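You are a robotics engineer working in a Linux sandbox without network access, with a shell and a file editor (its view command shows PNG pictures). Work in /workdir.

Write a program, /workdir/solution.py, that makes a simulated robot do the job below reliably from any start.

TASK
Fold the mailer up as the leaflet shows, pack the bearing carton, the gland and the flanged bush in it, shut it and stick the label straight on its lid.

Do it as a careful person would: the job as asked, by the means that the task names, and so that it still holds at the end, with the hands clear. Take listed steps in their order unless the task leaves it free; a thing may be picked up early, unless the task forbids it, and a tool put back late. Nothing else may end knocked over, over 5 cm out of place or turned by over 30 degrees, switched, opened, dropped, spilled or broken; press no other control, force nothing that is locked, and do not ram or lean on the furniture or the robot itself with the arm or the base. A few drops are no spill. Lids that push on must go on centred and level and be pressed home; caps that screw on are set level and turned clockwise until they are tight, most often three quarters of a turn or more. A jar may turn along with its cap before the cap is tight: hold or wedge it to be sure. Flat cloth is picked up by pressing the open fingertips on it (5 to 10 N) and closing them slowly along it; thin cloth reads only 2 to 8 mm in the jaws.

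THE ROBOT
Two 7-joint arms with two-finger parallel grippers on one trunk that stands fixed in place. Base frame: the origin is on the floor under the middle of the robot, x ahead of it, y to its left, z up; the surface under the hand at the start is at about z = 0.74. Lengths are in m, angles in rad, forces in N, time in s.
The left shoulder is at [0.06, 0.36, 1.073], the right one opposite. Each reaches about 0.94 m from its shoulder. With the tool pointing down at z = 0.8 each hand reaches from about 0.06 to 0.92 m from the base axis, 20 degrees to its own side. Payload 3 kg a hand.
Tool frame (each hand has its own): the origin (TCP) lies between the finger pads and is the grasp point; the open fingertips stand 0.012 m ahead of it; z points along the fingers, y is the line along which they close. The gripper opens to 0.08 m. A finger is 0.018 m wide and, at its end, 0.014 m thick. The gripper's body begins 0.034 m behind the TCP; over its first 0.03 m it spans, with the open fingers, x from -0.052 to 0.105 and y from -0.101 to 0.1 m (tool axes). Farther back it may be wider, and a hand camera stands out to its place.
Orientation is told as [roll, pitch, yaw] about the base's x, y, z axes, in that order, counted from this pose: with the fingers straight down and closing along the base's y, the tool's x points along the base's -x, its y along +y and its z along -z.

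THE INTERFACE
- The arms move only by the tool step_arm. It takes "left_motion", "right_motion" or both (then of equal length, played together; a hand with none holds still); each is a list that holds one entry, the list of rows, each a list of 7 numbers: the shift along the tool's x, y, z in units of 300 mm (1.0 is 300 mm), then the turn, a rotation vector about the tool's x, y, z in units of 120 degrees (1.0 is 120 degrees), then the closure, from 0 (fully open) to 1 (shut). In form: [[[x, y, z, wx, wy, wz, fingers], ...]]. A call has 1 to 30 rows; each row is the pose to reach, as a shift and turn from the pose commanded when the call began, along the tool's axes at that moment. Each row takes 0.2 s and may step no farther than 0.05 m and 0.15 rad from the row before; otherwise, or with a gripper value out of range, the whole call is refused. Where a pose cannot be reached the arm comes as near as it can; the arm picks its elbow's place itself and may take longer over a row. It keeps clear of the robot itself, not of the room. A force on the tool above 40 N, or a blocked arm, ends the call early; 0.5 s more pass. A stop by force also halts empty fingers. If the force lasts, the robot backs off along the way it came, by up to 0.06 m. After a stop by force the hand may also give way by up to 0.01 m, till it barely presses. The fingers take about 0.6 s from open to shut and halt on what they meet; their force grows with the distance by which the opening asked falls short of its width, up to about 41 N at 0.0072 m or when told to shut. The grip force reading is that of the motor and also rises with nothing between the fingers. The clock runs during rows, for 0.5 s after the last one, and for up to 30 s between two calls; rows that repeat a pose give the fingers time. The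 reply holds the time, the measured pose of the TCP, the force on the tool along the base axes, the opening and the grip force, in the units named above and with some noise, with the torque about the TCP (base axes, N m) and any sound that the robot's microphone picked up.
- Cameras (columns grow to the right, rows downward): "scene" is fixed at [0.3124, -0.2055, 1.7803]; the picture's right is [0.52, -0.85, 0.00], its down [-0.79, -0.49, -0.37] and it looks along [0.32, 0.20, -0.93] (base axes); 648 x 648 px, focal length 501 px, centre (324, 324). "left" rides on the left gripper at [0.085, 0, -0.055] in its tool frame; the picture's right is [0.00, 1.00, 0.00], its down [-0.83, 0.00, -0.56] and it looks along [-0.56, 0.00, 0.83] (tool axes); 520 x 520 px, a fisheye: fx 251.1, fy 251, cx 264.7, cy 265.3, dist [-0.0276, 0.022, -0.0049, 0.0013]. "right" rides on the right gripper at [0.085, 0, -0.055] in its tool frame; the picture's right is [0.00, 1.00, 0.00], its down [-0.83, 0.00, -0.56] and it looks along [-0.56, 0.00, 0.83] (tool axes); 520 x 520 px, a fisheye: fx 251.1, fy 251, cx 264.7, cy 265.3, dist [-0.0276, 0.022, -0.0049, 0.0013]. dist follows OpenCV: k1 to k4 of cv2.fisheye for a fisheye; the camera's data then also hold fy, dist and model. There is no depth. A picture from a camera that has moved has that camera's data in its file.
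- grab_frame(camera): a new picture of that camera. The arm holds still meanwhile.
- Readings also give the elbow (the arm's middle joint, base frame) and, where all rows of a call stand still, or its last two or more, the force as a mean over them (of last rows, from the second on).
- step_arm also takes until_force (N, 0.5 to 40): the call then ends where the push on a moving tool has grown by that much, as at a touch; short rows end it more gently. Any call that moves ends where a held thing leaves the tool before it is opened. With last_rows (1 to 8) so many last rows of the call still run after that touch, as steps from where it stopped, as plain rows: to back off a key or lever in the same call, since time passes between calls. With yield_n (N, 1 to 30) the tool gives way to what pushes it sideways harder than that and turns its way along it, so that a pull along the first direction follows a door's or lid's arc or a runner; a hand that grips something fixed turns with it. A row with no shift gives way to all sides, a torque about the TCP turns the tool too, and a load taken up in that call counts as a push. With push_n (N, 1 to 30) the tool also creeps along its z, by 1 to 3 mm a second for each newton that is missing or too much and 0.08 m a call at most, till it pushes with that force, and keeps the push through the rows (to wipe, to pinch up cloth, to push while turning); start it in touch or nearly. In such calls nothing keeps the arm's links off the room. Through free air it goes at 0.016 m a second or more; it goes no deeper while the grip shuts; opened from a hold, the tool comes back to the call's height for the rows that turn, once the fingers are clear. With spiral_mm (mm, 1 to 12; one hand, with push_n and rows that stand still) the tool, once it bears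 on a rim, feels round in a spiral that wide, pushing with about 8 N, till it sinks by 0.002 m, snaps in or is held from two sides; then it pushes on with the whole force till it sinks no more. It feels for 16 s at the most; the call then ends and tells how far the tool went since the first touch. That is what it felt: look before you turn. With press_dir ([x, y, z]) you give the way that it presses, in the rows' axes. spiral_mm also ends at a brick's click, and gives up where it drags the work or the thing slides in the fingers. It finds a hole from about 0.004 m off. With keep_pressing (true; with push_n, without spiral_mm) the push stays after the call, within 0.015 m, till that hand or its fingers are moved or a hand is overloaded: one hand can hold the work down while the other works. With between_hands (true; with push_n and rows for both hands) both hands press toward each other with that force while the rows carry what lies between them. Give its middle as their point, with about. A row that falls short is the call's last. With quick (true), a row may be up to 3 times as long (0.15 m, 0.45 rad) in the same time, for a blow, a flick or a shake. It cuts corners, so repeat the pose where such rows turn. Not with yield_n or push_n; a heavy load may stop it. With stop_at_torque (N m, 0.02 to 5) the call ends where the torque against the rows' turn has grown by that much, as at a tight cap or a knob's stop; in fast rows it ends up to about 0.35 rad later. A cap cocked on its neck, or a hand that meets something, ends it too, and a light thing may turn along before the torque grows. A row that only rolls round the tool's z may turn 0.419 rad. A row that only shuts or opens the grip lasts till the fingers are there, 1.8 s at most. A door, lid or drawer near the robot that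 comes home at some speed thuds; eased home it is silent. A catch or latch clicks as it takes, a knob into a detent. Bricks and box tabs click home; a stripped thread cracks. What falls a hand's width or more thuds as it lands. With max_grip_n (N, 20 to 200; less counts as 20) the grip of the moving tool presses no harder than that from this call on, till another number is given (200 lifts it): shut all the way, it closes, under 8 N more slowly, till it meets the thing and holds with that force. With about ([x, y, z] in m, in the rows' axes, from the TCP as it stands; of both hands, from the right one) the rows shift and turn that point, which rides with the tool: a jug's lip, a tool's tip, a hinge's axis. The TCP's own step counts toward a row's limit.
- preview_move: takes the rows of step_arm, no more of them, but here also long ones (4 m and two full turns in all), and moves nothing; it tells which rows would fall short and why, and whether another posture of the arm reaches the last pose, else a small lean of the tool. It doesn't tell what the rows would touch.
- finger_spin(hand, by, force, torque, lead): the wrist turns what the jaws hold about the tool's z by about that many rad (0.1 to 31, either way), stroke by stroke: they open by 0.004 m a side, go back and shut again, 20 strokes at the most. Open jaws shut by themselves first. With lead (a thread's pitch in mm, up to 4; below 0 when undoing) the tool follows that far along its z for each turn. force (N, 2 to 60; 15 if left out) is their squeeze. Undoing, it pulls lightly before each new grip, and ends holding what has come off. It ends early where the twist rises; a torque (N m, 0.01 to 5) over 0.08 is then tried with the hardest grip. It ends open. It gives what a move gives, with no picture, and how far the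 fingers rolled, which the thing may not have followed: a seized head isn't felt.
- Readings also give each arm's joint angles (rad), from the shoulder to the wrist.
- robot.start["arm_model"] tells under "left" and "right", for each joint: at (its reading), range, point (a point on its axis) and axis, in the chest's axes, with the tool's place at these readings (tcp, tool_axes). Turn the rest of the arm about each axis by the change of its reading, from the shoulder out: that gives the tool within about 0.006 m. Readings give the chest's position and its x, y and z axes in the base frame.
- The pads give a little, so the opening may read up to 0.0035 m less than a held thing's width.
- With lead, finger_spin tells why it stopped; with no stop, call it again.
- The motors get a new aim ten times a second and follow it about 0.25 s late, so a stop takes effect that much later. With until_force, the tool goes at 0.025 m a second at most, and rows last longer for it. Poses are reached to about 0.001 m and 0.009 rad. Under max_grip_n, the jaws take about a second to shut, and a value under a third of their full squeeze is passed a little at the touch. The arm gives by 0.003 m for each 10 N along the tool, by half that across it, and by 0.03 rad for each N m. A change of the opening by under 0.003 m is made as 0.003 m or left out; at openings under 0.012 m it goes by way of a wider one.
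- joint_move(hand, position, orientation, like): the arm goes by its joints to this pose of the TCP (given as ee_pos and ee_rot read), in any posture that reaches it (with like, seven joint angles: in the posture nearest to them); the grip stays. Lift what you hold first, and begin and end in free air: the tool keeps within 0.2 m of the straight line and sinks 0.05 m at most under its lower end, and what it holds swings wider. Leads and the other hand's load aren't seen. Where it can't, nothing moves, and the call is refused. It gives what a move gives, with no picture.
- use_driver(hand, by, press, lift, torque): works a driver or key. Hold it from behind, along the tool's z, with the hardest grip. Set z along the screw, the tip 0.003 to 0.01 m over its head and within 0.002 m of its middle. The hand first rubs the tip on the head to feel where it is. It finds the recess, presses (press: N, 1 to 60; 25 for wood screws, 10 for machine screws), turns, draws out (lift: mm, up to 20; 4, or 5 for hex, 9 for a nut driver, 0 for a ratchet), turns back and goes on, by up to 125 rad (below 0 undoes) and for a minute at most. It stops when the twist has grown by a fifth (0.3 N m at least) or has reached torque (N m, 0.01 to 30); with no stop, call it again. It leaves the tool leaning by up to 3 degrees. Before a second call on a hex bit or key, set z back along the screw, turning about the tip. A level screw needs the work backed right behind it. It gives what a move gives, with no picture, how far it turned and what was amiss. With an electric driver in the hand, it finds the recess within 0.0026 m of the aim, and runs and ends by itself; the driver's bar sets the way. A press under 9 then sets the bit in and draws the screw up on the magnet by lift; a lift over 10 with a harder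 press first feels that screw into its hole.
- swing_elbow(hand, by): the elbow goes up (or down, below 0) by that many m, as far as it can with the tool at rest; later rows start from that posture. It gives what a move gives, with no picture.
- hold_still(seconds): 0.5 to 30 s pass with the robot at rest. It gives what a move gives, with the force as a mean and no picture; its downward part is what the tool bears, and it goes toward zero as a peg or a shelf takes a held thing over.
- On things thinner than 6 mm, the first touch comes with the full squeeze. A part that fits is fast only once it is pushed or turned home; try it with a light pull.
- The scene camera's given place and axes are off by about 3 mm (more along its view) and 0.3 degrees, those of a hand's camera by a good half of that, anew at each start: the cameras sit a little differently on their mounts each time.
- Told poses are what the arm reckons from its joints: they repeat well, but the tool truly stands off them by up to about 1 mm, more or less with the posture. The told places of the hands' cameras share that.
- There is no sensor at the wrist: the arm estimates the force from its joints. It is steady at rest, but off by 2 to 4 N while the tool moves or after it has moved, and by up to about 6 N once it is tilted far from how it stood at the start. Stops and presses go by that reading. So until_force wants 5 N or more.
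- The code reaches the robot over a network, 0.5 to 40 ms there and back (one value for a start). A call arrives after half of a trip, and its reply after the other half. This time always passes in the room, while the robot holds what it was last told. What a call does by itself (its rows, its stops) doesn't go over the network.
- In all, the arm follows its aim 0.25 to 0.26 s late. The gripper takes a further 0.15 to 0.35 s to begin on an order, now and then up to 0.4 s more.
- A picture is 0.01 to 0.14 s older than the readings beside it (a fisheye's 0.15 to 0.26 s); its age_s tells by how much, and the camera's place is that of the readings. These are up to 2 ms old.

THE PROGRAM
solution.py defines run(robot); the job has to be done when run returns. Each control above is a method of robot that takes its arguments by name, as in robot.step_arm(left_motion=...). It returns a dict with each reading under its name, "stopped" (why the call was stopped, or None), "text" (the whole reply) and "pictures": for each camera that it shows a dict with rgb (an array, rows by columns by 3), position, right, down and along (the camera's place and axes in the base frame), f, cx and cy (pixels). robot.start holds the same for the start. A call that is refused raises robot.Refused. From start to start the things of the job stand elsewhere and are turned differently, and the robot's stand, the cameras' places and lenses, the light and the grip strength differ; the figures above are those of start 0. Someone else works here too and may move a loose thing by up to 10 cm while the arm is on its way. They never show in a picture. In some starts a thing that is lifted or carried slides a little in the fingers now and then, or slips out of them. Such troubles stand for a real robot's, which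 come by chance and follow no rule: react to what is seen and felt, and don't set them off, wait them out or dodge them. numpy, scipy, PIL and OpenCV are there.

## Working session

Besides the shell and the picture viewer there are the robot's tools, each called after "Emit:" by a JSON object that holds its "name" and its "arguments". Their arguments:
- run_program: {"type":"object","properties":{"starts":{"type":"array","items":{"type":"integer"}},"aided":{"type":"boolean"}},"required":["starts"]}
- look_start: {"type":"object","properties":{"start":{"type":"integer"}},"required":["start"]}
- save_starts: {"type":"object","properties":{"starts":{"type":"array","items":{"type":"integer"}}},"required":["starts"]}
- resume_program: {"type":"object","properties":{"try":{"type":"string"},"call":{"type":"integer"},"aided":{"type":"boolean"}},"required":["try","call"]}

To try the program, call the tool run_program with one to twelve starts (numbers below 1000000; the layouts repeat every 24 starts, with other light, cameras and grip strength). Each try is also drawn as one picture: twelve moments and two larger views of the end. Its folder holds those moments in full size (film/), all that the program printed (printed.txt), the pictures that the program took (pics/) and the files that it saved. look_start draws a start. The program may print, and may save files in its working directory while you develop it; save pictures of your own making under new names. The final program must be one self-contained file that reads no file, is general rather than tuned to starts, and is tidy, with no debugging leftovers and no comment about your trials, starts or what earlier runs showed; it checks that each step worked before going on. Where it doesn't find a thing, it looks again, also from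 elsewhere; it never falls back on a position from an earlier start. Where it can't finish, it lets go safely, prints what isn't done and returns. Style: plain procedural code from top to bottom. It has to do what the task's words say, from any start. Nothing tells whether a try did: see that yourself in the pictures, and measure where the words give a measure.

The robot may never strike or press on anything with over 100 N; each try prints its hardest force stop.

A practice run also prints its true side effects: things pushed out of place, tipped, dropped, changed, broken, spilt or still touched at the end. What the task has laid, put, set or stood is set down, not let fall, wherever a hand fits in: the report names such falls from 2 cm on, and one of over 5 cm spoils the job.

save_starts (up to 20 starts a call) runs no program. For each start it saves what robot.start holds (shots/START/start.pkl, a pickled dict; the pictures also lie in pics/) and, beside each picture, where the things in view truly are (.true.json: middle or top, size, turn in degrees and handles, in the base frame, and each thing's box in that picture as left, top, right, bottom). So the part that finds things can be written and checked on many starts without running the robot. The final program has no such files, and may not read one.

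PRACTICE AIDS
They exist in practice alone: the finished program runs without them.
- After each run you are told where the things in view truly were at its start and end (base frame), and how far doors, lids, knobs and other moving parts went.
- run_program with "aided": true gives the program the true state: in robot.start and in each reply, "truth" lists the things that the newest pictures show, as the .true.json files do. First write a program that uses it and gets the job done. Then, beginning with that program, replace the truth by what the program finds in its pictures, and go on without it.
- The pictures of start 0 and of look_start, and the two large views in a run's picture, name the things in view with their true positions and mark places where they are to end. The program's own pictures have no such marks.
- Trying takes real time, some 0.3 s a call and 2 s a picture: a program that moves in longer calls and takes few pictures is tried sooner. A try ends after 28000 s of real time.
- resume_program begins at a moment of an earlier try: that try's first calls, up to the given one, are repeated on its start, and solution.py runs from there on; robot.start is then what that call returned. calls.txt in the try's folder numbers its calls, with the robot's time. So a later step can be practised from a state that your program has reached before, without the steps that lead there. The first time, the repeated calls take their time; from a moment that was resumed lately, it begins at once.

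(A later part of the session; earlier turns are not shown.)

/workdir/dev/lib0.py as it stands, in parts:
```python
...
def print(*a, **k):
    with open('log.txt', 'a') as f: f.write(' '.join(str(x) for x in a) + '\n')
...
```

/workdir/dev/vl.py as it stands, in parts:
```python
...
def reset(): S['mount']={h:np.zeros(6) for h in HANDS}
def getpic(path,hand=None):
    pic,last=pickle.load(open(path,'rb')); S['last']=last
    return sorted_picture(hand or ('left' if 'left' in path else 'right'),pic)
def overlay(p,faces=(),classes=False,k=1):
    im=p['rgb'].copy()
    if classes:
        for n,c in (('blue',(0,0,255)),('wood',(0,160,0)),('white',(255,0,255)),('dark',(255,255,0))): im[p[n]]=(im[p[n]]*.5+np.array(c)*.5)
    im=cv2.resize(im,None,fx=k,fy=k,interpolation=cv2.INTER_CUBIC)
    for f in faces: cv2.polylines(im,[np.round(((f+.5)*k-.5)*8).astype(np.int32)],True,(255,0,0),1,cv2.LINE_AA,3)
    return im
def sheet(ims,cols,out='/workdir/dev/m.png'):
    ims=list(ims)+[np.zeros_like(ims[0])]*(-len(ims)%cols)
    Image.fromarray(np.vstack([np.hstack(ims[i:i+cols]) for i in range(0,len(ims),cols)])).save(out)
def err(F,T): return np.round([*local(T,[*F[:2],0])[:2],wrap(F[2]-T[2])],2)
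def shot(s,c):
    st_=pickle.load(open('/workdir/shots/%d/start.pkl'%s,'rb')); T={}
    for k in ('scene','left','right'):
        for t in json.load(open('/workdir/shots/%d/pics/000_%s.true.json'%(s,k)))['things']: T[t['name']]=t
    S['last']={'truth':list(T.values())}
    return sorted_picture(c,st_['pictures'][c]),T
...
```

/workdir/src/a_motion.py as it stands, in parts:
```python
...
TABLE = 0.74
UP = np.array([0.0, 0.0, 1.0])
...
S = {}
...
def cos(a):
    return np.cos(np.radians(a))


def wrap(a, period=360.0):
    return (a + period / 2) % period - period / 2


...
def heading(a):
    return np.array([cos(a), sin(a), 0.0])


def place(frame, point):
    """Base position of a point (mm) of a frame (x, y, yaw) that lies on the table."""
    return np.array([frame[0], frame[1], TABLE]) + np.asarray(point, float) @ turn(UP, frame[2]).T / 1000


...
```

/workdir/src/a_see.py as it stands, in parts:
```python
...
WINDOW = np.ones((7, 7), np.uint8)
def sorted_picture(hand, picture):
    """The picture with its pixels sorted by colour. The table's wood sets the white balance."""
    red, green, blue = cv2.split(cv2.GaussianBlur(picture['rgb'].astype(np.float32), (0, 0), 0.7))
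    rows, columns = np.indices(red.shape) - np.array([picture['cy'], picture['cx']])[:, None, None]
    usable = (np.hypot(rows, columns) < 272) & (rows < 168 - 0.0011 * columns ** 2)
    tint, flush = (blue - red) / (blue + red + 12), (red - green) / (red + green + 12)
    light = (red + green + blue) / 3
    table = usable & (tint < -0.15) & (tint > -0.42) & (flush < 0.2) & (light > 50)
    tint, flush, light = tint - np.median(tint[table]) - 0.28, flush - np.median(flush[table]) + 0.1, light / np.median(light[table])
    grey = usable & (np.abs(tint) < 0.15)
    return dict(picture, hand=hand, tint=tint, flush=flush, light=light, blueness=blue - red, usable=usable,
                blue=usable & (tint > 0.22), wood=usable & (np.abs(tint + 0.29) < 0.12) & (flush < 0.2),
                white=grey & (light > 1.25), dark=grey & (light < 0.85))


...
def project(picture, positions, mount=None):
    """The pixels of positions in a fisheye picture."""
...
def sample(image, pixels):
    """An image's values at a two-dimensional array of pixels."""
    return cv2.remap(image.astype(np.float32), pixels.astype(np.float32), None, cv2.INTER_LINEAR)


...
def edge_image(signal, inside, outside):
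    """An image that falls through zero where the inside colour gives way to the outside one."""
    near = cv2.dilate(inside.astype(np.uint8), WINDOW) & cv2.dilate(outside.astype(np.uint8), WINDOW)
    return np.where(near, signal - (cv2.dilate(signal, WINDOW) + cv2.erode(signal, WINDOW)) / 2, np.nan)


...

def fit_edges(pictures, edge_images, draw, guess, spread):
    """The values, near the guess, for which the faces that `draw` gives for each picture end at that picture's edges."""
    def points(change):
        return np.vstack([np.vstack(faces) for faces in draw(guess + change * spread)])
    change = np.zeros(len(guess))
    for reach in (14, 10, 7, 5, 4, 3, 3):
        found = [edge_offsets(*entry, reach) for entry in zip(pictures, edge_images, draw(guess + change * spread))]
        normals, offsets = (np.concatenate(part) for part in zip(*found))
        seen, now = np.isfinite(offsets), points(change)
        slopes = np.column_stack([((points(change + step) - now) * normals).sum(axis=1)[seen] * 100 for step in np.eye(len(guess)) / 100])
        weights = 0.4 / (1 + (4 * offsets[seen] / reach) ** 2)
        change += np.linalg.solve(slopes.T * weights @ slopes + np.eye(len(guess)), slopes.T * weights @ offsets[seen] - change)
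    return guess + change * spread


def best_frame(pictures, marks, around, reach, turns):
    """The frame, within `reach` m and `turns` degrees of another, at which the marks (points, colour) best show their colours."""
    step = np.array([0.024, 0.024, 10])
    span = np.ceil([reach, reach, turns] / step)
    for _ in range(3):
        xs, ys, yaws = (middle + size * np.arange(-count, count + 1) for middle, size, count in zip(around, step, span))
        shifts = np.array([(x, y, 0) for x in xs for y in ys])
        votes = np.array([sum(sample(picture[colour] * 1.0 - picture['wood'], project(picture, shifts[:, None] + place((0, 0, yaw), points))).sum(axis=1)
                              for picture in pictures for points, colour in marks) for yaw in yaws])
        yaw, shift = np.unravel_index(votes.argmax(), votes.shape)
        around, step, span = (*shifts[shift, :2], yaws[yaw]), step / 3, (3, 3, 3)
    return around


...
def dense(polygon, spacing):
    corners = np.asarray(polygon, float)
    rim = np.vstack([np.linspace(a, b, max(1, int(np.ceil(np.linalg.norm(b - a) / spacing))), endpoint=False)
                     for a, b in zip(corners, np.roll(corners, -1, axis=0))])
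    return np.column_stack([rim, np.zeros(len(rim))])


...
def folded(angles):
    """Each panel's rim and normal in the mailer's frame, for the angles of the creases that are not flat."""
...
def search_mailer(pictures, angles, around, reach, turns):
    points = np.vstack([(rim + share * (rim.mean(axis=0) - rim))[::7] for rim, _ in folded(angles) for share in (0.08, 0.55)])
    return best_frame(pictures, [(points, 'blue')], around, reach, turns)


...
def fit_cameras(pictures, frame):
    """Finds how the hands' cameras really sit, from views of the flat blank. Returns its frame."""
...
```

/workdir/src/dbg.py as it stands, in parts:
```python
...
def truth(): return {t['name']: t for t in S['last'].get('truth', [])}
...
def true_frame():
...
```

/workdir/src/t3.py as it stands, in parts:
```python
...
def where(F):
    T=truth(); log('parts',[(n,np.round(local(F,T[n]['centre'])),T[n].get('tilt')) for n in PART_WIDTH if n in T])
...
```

View /workdir/dev/m.png

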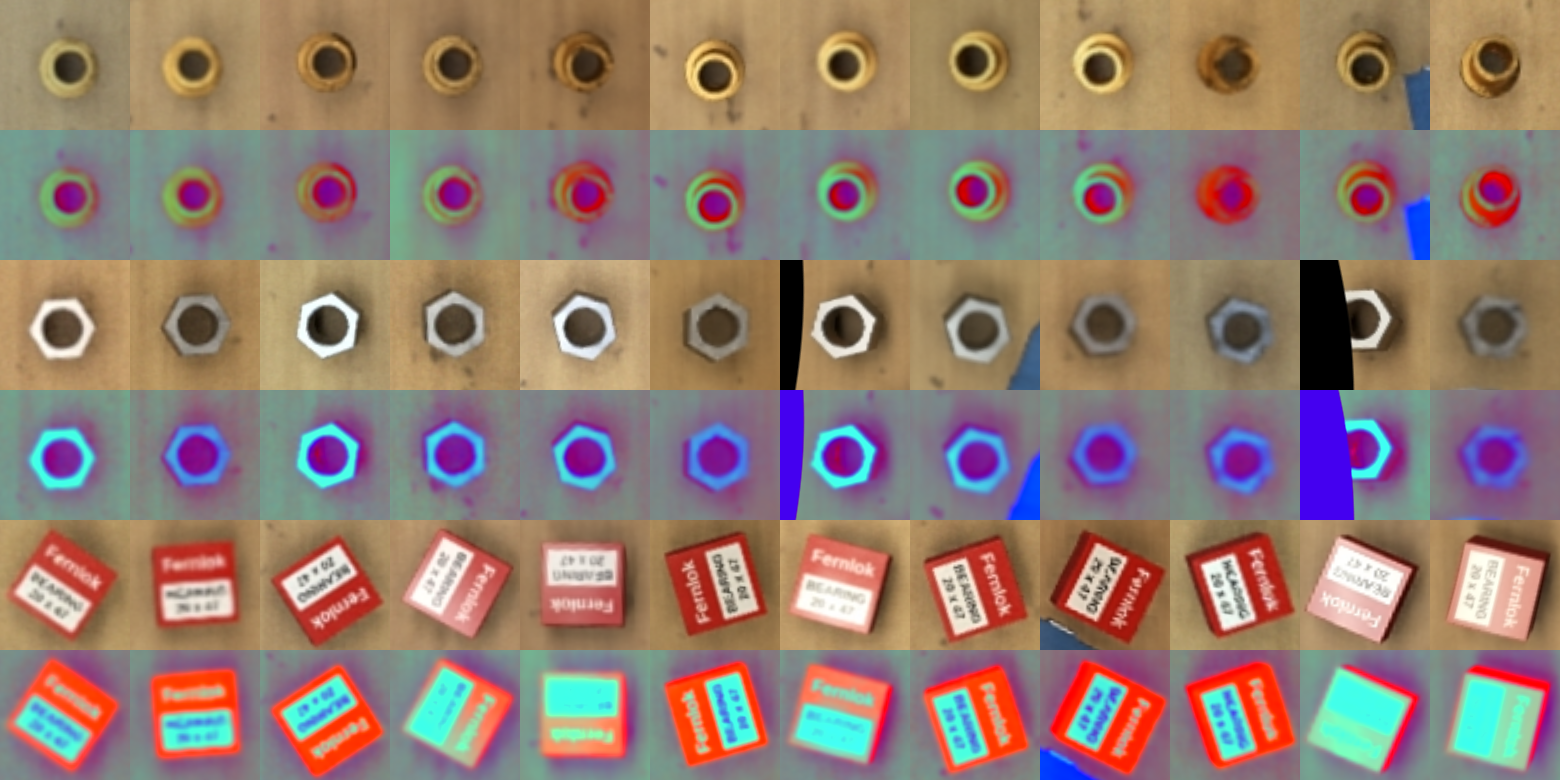

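```bash
cd /workdir; python3 - <<'E'
s=open('src/a_see.py').read()
s=s.replace("""    grey = usable & (np.abs(tint) < 0.15)
    return dict(picture, hand=hand, tint=tint, flush=flush, light=light, blueness=blue - red, usable=usable,
""","""    grey = usable & (np.abs(tint) < 0.15)
    return dict(picture, hand=hand, tint=tint, flush=flush, yellow=-tint - flush - 0.18, light=light, blueness=blue - red,
""")
s+='''

# ---------------------------------------------------------------- seeing the table, the parts and the label

MAP_CELL = 2.0      # mm
MAP = np.stack(np.meshgrid(np.arange(0.1, 1.1, MAP_CELL / 1000), np.arange(-0.8, 0.8, MAP_CELL / 1000), [TABLE], indexing='ij'), -1)[:, :, 0]
PART_HEIGHT = {'bearing carton': 17, 'gland': 16, 'flanged bush': 18}
PART_CORNERS = {'bearing carton': 4, 'gland': 6, 'flanged bush': 0}
FEEDER_TOP = 75.3
LABEL_OUTLINE = dense([(-30, -40), (30, -40), (30, 40), (-30, 40)], 4) + UP * FEEDER_TOP


def disc(diameter):
    return cv2.getStructuringElement(cv2.MORPH_ELLIPSE, (int(diameter / MAP_CELL) | 1,) * 2)


def map_table(pictures, frame):
    """The table's front edge, and for each cell of the map how far (mm) it lies from what stands on the table or from its far rims."""
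    seen = sum(sample(picture['wood'], project(picture, MAP)) for picture in pictures) > 0.5
    rim = place(frame, np.vstack([rim for rim, _ in folded({})]))
    seen = cv2.fillPoly(seen.astype(np.uint8), [cv2.convexHull(np.column_stack(map_cells(rim)[::-1]).astype(np.int32))], 1)
    pieces = cv2.connectedComponents(cv2.morphologyEx(seen, cv2.MORPH_OPEN, disc(24)))[1]
    free = cv2.morphologyEx((pieces == pieces[map_cells(place(frame, (0, 0, 0)))]).astype(np.uint8), cv2.MORPH_CLOSE, disc(76))
    first = int(np.median(free[:, np.abs(MAP[0, :, 1]) < 0.5].argmax(axis=0)))
    free[:first + 10] = 1
    return MAP[first, 0, 0] - MAP_CELL / 2000, cv2.distanceTransform(free, cv2.DIST_L2, 5) * MAP_CELL - cv2.distanceTransform(1 - free, cv2.DIST_L2, 5) * MAP_CELL


def map_cells(positions):
    cells = np.clip(np.round((positions[..., :2] - MAP[0, 0, :2]) * 1000 / MAP_CELL).astype(int), 0, np.array(MAP.shape[:2]) - 1)
    return cells[..., 0], cells[..., 1]


def find_part(picture, name):
    """How well the best place in a picture looks like the part (about 1), and its frame."""
    pixels = project(picture, MAP + UP * PART_HEIGHT[name] / 1000)
    yellow, light = sample(picture['yellow'], pixels), sample(picture['light'], pixels)
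    blue = sample(cv2.dilate(picture['blue'].astype(np.uint8), WINDOW[:5, :5]), pixels)
    strange = np.clip(1 - blue - sample(picture['wood'], pixels), 0, 1)
    pale = np.clip(-(yellow + 0.03) / 0.07, 0, 1) * (1 - blue)
    across, along = np.mgrid[-30:31, -30:31] * MAP_CELL

    def ring(image, inner, outer, corners=0):
        zone = np.clip(np.minimum(np.hypot(across, along) - inner, outer - np.hypot(across, along)) / MAP_CELL + 0.5, 0, 1)
        return cv2.filter2D(image, -1, zone * np.cos(corners * np.arctan2(along, across)) / zone.sum())
    if name == 'bearing carton':
        score = 1.1 * ring(pale, -2, 28) - 2 * ring(strange, 48, 56)
    elif name == 'gland':
        score = 1.2 * (ring(pale, 12, 19) - ring(pale, -2, 9)) - 2 * ring(strange, 32, 40)
    else:
        shade = 1 - ring(light, -2, 9) / (ring(light, 11, 16) + ring(light, 24, 34) + 0.01) * 2
        score = 2 * shade - 2 * ring(np.maximum(pale, blue), -2, 18) - 2 * ring(strange, 32, 40)
    peak = np.unravel_index(score.argmax(), score.shape)
    near = np.linalg.norm(MAP - MAP[peak], axis=-1) < 0.012
    middle = np.average(MAP[near], axis=0, weights=np.maximum(score[near] - score[peak] + 0.12, 0))
    corners = PART_CORNERS[name]
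    if not corners:
        return score[peak], (*middle[:2], 0.0)
    headings, radii = np.arange(0, 360, 5), np.linspace(0.9, 1.1, 5) * (30 if corners == 4 else 19.5)
    around = middle + (radii[:, None, None] * np.array([heading(a) for a in headings]) + UP * PART_HEIGHT[name]) / 1000
    wave = -sample(np.maximum(picture['yellow'], -0.14), project(picture, around)).sum(axis=0) @ np.exp(1j * corners * np.radians(headings))
    return score[peak], (*middle[:2], np.angle(wave, deg=True) / corners + (45 if corners == 4 else 0))


def find_label(pictures, around, reach):
    """How well the label shows (about 1), and its frame. The feeder lies toward its Y."""
    label = np.vstack([LABEL_OUTLINE[::2] * (share, share, 1) for share in (0.88, 0.4)])
    feeder = np.array([(x, y, FEEDER_TOP) for x in range(-51, 52, 17) for y in range(0, 91, 15) if abs(x) > 40 or y > 50])
    frame = best_frame(pictures, [(label, 'white'), (feeder, 'dark')], around, reach, 60)
    edges = [edge_image(picture['light'], picture['white'], ~picture['white']) for picture in pictures]
    frame = tuple(fit_edges(pictures, edges, lambda values: [[project(picture, place(values, LABEL_OUTLINE))] for picture in pictures],
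                            np.array(frame), np.array([0.01, 0.01, 5]), (5, 4, 3, 2, 2)))
    return min(max(sample(picture[colour], project(picture, place(frame, points)[None])).mean() for picture in pictures)
               for points, colour in ((label[:len(label) // 2], 'white'), (feeder, 'dark'))), frame
'''
s=s.replace("def fit_edges(pictures, edge_images, draw, guess, spread):","def fit_edges(pictures, edge_images, draw, guess, spread, reaches=(14, 10, 7, 5, 4, 3, 3)):").replace("for reach in (14, 10, 7, 5, 4, 3, 3):","for reach in reaches:")
open('src/a_see.py','w').write(s)
E
cat > dev/v4.py <<'E'
exec(open('/workdir/dev/vl.py').read())
reset()
def test(tag,p,T):
    out=[tag]
    for n in PART_HEIGHT:
        if n not in T: continue
        sc,f=find_part(p,n); c=np.array(T[n]['centre']); d=np.hypot(*(c-p['position'])[:2])/(p['position'][2]-.74); e=(np.array(f[:2])-c[:2])*1000
        k=PART_CORNERS[n]; ye=wrap(f[2]-T[n]['yaw']-90,360/k) if k else 0
        out.append('%s %.2f a%2.0f %s'%(n[0],sc,np.degrees(np.arctan(d)),'(%4.1f %4.1f %3.0f)'%(*e,ye) if np.hypot(*e)<20 else '   MISS v%d    '%project(p,c)[1]))
    print(' | '.join(out))
t=time.time()
for s in range(24):
    p,T=shot(s,'left'); test('%2d'%s,p,T)
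print(time.time()-t)
for run in ('088_start25','088_start33'):
    for f in ('a_left','b_left'):
        p=getpic('runs/%s/%s.pkl'%(run,f)); test(f,p,truth())
for s in range(24):
    p,T=shot(s,'right'); t=time.time(); sc,f=find_label([p],(.58,-.42,-90),.22); L=T['label']
    print(s,round(sc,2),err(f,(*L['centre'][:2],L['yaw'])),project(p,np.array(L['centre'])).round(),round(time.time()-t,2),end=' || ' if s%2==0 else '\n')
E
python3 dev/v4.py
```

```text
 0 | b 0.99 a36 (-7.3 -1.6   6) | g 0.99 a 6 (-1.6 -1.8   0) | f 0.90 a23 (-2.8 -5.5   0)
 1 | b 0.97 a 0 (-2.3 -0.5  -0) | g 1.09 a31 (-4.9 -1.2   1) | f 1.41 a16    MISS v83    
 2 | b 1.02 a47 (-5.5  1.4  -2) | g 1.04 a21 ( 0.5 -1.0   1) | f 1.09 a31 (-0.2  0.6   0)
 3 | b 1.05 a10 (-0.5 -0.2   1) | g 0.97 a34 (-2.6  0.6   0) | f 1.16 a 7 (-1.3  0.0   0)
 4 | b 0.98 a14 (-0.8  3.0   1) | g 0.44 a26    MISS v6     | f 1.32 a38    MISS v-48    
 5 | b 1.02 a39 (-5.9 -3.5   1) | g 0.98 a22 (-3.0 -1.0   0) | f 1.11 a 6 (-1.3 -0.9   0)
 6 | b 0.98 a26 (-1.8 -3.2  -2) | g 1.04 a32 (-2.7 -0.8   1) | f 1.14 a15 ( 0.2  0.5   0)
 7 | b 0.94 a 8 (-1.2  0.3   1) | g 1.06 a21 (-2.9 -1.1  -1) | f 1.29 a14 ( 0.6  1.4   0)
 8 | b 1.01 a26 ( 8.0  1.7  -0) | g 0.53 a23 ( 2.4 -0.5   1) | f 1.45 a25 ( 2.2 -0.9   0)
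 9 | b 1.03 a14 (-1.3  0.2   0) | g 0.80 a39 (-5.3 -1.3  -2) | f 1.12 a22 (-3.7 -0.8   0)
10 | b 0.98 a43 (-3.1 -5.4  -1) | g 1.04 a32 ( 0.5 -5.0  -2) | f 1.19 a33 ( 2.9 -5.1   0)
11 | b 0.95 a27 (-3.7 -5.6   1) | g 0.98 a40 (-4.0 -6.0  -1) | f 1.28 a13 (-0.3 -4.9   0)
12 | b 1.03 a 9 ( 1.9  0.9   0) | g 1.07 a31 ( 0.2  2.1  -2) | f 1.14 a 7 ( 0.8  1.6   0)
13 | b 0.88 a25 (-4.1 -0.7   5) | g 0.70 a30 ( 2.9  1.2  -0) | f 1.28 a18 ( 0.3  0.0   0)
14 | b 0.95 a23 (-0.9  3.0   1) | g 0.36 a32 ( 1.6  2.9  -1) | f 1.41 a16 ( 0.5  2.5   0)
15 | b 0.95 a38 (-5.1 -0.6  -0) | g 0.96 a15 (-1.8  1.5  -1) | f 1.31 a23    MISS v175    
16 | b 0.99 a15 (-1.1 -0.1  -0) | g 1.10 a14 (-0.3 -0.6  -0) | f 1.16 a29    MISS v211    
17 | b 0.90 a32 (-2.1 -3.5   2) | g 0.97 a21 ( 1.6 -2.2   2) | f 1.19 a 3 ( 2.1 -1.9   0)
18 | b 0.94 a 9 (-0.8 -4.0   0) | g 0.94 a41 (-6.8 -2.0  -2) | f 1.43 a44 (-6.3 -5.7   0)
19 | b 0.97 a23 (-2.7  1.2   0) | g 1.08 a27 (-0.7  0.5  -1) | f 1.39 a33 ( 0.2  0.6   0)
20 | b 0.95 a25 (-1.3  2.6  -1) | g 1.02 a16 ( 3.5  0.9   0) | f 1.32 a26 ( 2.0  1.8   0)
21 | b 0.92 a33 (-4.5  2.0   1) | g 1.05 a18 (-1.2  1.0  -1) | f 1.50 a26 (-1.1  0.8   0)
22 | b 1.05 a40 (-4.3 -3.1  -1) | g 1.11 a18 (-0.3 -2.2   1) | f 1.18 a43 ( 1.5 -3.1   0)
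23 | b 1.05 a19 (-0.5 -1.7   1) | g 0.25 a31    MISS v-23     | f 1.41 a38    MISS v-47    
9.078277587890625
a_left | b 1.06 a35 ( 1.7  1.4  -0) | g 0.96 a30 ( 1.6  1.4  -1) | f 0.94 a44 ( 1.9 -0.9   0)
b_left | b 1.07 a36 (-1.3  1.7  -1) | g 0.52 a52 (-0.5  3.5   1) | f 1.37 a25 (-0.9  3.2   0)
a_left | b 1.06 a32 ( 3.3 -1.0  -1) | g 1.00 a18 (-1.9 -1.7  -1) | f 1.36 a21 (-1.1 -2.6   0)
b_left | b 1.06 a29 ( 2.9 -4.3  -0) | g 0.57 a49 (-2.0 -6.2  -1) | f 1.41 a34 ( 1.0 -2.8   0)
0 1.0 [-0.28  0.72  0.45] [110. 238.] 0.08 || 1 1.0 [-1.11 -0.44 -0.06] [160. 205.] 0.08
2 0.8 [ 1.94 -2.72 -0.38] [142. 316.] 0.08 || 3 0.99 [-1.71 -1.18  0.09] [ 76. 294.] 0.08
4 1.0 [ 1.83 -1.18 -0.2 ] [186. 243.] 0.17 || 5 1.0 [ 0.7   0.04 -0.87] [ 88. 211.] 0.09
6 1.0 [ 1.55 -0.23 -0.6 ] [107. 244.] 0.09 || 7 0.66 [ 4.32 -1.6   0.88] [ 60. 103.] 0.08
8 1.0 [ 0.04 -0.58 -0.01] [ 96. 233.] 0.08 || 9 0.59 [-79.03 462.39 -84.24] [ 45. 119.] 0.09
10 1.0 [-0.98  1.21  0.09] [ 79. 223.] 0.08 || 11 1.0 [ 0.86 -1.24  1.12] [150. 257.] 0.09
12 1.0 [-2.45  1.37 -0.11] [113. 237.] 0.09 || 13 1.0 [ 1.85 -1.37  0.23] [151. 254.] 0.08
14 1.0 [ 1.98  2.31 -0.62] [111. 156.] 0.08 || 15 0.99 [-4.79 -2.47  0.34] [ 75. 252.] 0.08
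16 0.6 [ 3.46  4.58 32.3 ] [118. 225.] 0.08 || 17 0.93 [ 4.3  -0.71 11.  ] [109. 156.] 0.09
18 1.0 [ 0.97 -0.3   0.81] [172. 261.] 0.08 || 19 1.0 [-1.09 -0.57 -0.61] [ 96. 144.] 0.08
20 0.67 [ 5.47  4.87 29.04] [127. 146.] 0.08 || 21 1.0 [-0.36  1.92 -0.05] [147. 161.] 0.08
22 0.0 [-206.28  -45.06   59.78] [133. 339.] 0.08 || 23 0.54 [-244.83  240.74   66.25] [119. 230.] 0.07
```

```bash
cd /workdir; cat > dev/v5.py <<'E'
exec(open('/workdir/dev/vl.py').read())
reset(); ims=[]
for s in (1,15,16):
    p,T=shot(s,'left'); sc,f=find_part(p,'flanged bush'); print(np.round(f,3))
    ims.append(overlay(p,[project(p,place(f,dense([(-20,-20),(20,-20),(20,20),(-20,20)],5)+UP*18))]))
for s in (7,16,17,20,23):
    p,T=shot(s,'right'); sc,f=find_label([p],(.58,-.42,-90),.22)
    ims.append(overlay(p,[project(p,place(f,LABEL_OUTLINE))],s!=17))
sheet([cv2.resize(i[:440],None,fx=.75,fy=.75,interpolation=cv2.INTER_AREA) for i in ims],4)
E
python3 dev/v5.py
```

```text
[0.56  0.796 0.   ]
[0.689 0.796 0.   ]
[0.546 0.797 0.   ]
```

View /workdir/dev/m.png

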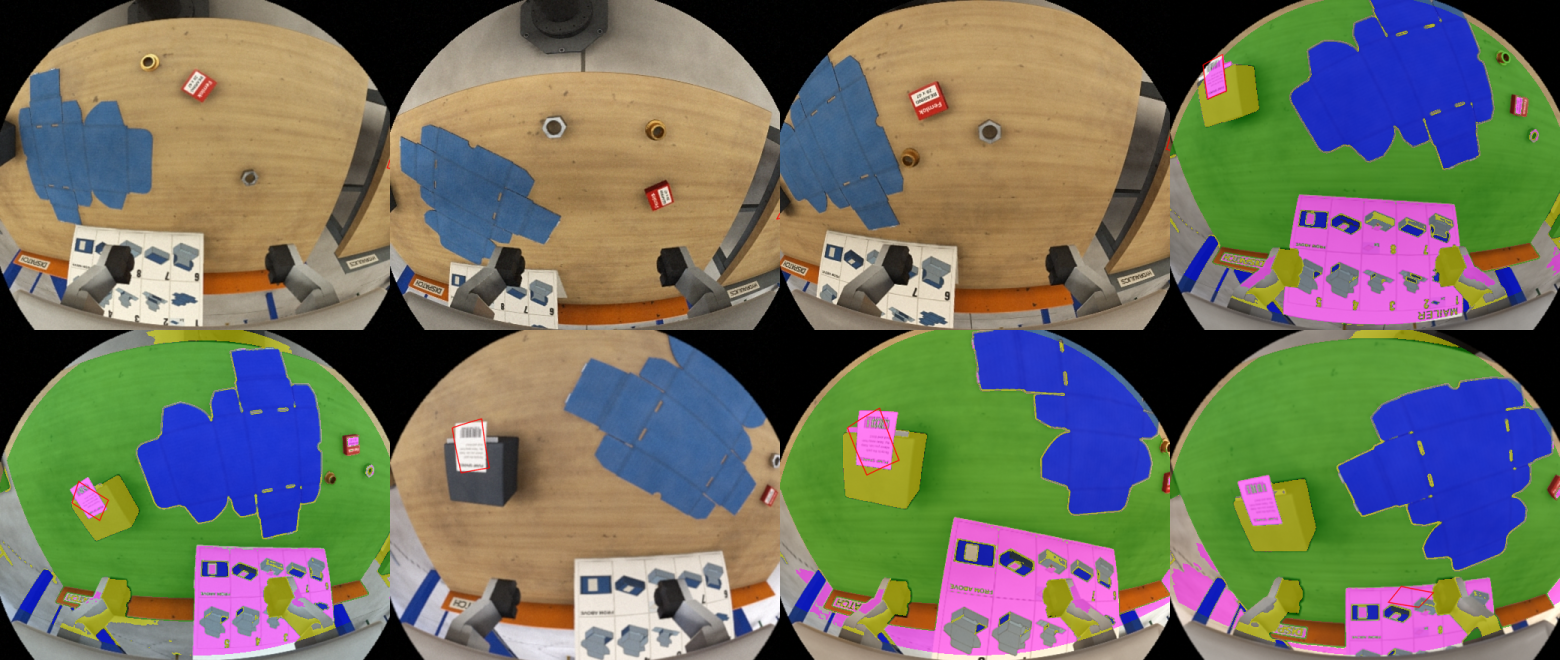

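```bash
cd /workdir; python3 - <<'E'
s=open('src/a_see.py').read()
s=s.replace('''def best_frame(pictures, marks, around, reach, turns):
    """The frame, within `reach` m and `turns` degrees of another, at which the marks (points, colour) best show their colours."""
    step = np.array([0.024, 0.024, 10])''','''def best_frame(pictures, marks, around, reach, turns, stride):
    """The frame, within `reach` m and `turns` degrees of another, at which the marks (points, colour) best show their colours."""
    step = np.array([stride, stride, 10])''')
s=s.replace('''        votes = np.array([sum(sample(picture[colour] * 1.0 - picture['wood'], project(picture, shifts[:, None] + place((0, 0, yaw), points))).sum(axis=1)
                              for picture in pictures for points, colour in marks) for yaw in yaws])''','''        votes = np.array([sum(sample(image, project(picture, shifts[:, None] + place((0, 0, yaw), points))).sum(axis=1)
                              for picture, image, points in ballots) for yaw in yaws])''')
s=s.replace('''    span = np.ceil([reach, reach, turns] / step)
''','''    span = np.ceil([reach, reach, turns] / step)
    ballots = [(picture, np.float32(picture[colour] * 1.0 - picture['wood']), points) for picture in pictures for points, colour in marks]
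''')
s=s.replace("[(points, 'blue')], around, reach, turns)","[(points, 'blue')], around, reach, turns, 0.024)")
s=s.replace("around, reach, 60)","around, reach, 60, 0.009)")
s=s.replace("return cv2.remap(image.astype(np.float32), pixels.astype(np.float32), None, cv2.INTER_LINEAR)","return cv2.remap(np.asarray(image, np.float32), np.asarray(pixels, np.float32), None, cv2.INTER_LINEAR)")
s=s.replace('''    peak = np.unravel_index(score.argmax(), score.shape)
''','''    score = np.where((S['room'] > 15) & (MAP[..., 0] > S['edge']), score, 0)
    peak = np.unravel_index(score.argmax(), score.shape)
''')
open('src/a_see.py','w').write(s)
E
cat > dev/v6.py <<'E'
exec(open('/workdir/dev/vl.py').read())
reset(); ims=[]
for s in range(24):
    p,T=shot(s,'left'); q,T=shot(s,'right'); F=true_frame()
    S['edge'],S['room']=map_table([p,q],F)
    sc,f=find_label([q],(.58,-.42,-90),.22); L=T['label']; e=err(f,(*L['centre'][:2],L['yaw']))
    b=find_part(p,'flanged bush'); eb=np.hypot(*(np.array(b[1][:2])-T['flanged bush']['centre'][:2]))*1000
    G_=search_mailer([p,q],{},(.5,-.08,0),.2,180)
    if sc<.9 or np.abs(e).max()>4 or eb>8 or np.abs(err(G_,F)).max()>8: print(s,'edge %.3f'%S['edge'],round(sc,2),e,project(q,np.array(L['centre'])).round(),'bush %.2f %.0f'%(b[0],eb),err(G_,F))
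for run in ('088_start25','088_start33'):
    reset(); P=[getpic('runs/%s/%s.pkl'%(run,f)) for f in ('a_left','a_right','b_left','b_right')]
    F=fit_cameras(P,true_frame()); t=time.time(); S['edge'],S['room']=map_table(P,F); print('edge',S['edge'],time.time()-t)
    im=np.zeros((*MAP.shape[:2],3),np.uint8)
    for p in P: v=sample(p['rgb'],project(p,MAP)).astype(np.uint8); w=(sample(p['wood']|p['blue']|p['white'],project(p,MAP))>.5); im[w]=v[w]
    im[np.abs(S['room'])<3]=(255,0,0); im[map_cells(np.array([S['edge'],0]))[0]]=(0,255,0); ims.append(im[::-1,::-1])
    for p in P[1::2]:
        t=time.time(); sc,f=find_label([p],(.58,-.42,-90),.22); L=truth()['label']; print(sc,err(f,(*L['centre'][:2],L['yaw'])),time.time()-t)
sheet(ims,2)
E
python3 dev/v6.py
```

```text
2 edge 0.349 0.8 [ 1.95 -2.7  -0.38] [142. 316.] bush 1.09 1 [ 4.97 -0.72 -0.25]
4 edge 0.267 1.0 [ 1.83 -1.18 -0.2 ] [186. 243.] bush 0.87 80 [1.51 1.07 0.1 ]
7 edge 0.303 0.66 [ 4.27 -1.58  0.1 ] [ 60. 103.] bush 1.29 2 [2.74 1.11 0.74]
9 edge 0.219 0.61 [-81.23 460.49 -84.28] [ 45. 119.] bush 1.12 4 [-0.42  0.11  0.23]
15 edge 0.399 0.99 [-4.81 -2.47  0.15] [ 75. 252.] bush 1.26 2 [-3.92 -0.51 -0.17]
18 edge 0.401 1.0 [ 0.85 -0.43 -0.69] [172. 261.] bush 1.43 9 [ 3.28 -1.76 -0.06]
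22 edge 0.157 0.0 [-118.69 -233.76   50.89] [133. 339.] bush 1.18 3 [-7.24  5.99 -1.25]
23 edge 0.287 1.0 [ 0.5   0.29 -0.31] [119. 230.] bush 0.81 826 [ 1.34 -2.22 -0.28]
edge 0.29900000000000015 0.18539214134216309
1.0 [-1.32 -1.64 -0.48] 0.27683138847351074
1.0 [-1.79  0.39 -0.16] 0.30036044120788574
edge 0.1930000000000001 0.18137741088867188
1.0 [-1.19  0.35 -0.07] 0.27796339988708496
1.0 [0.06 2.19 0.15] 0.26493239402770996
```

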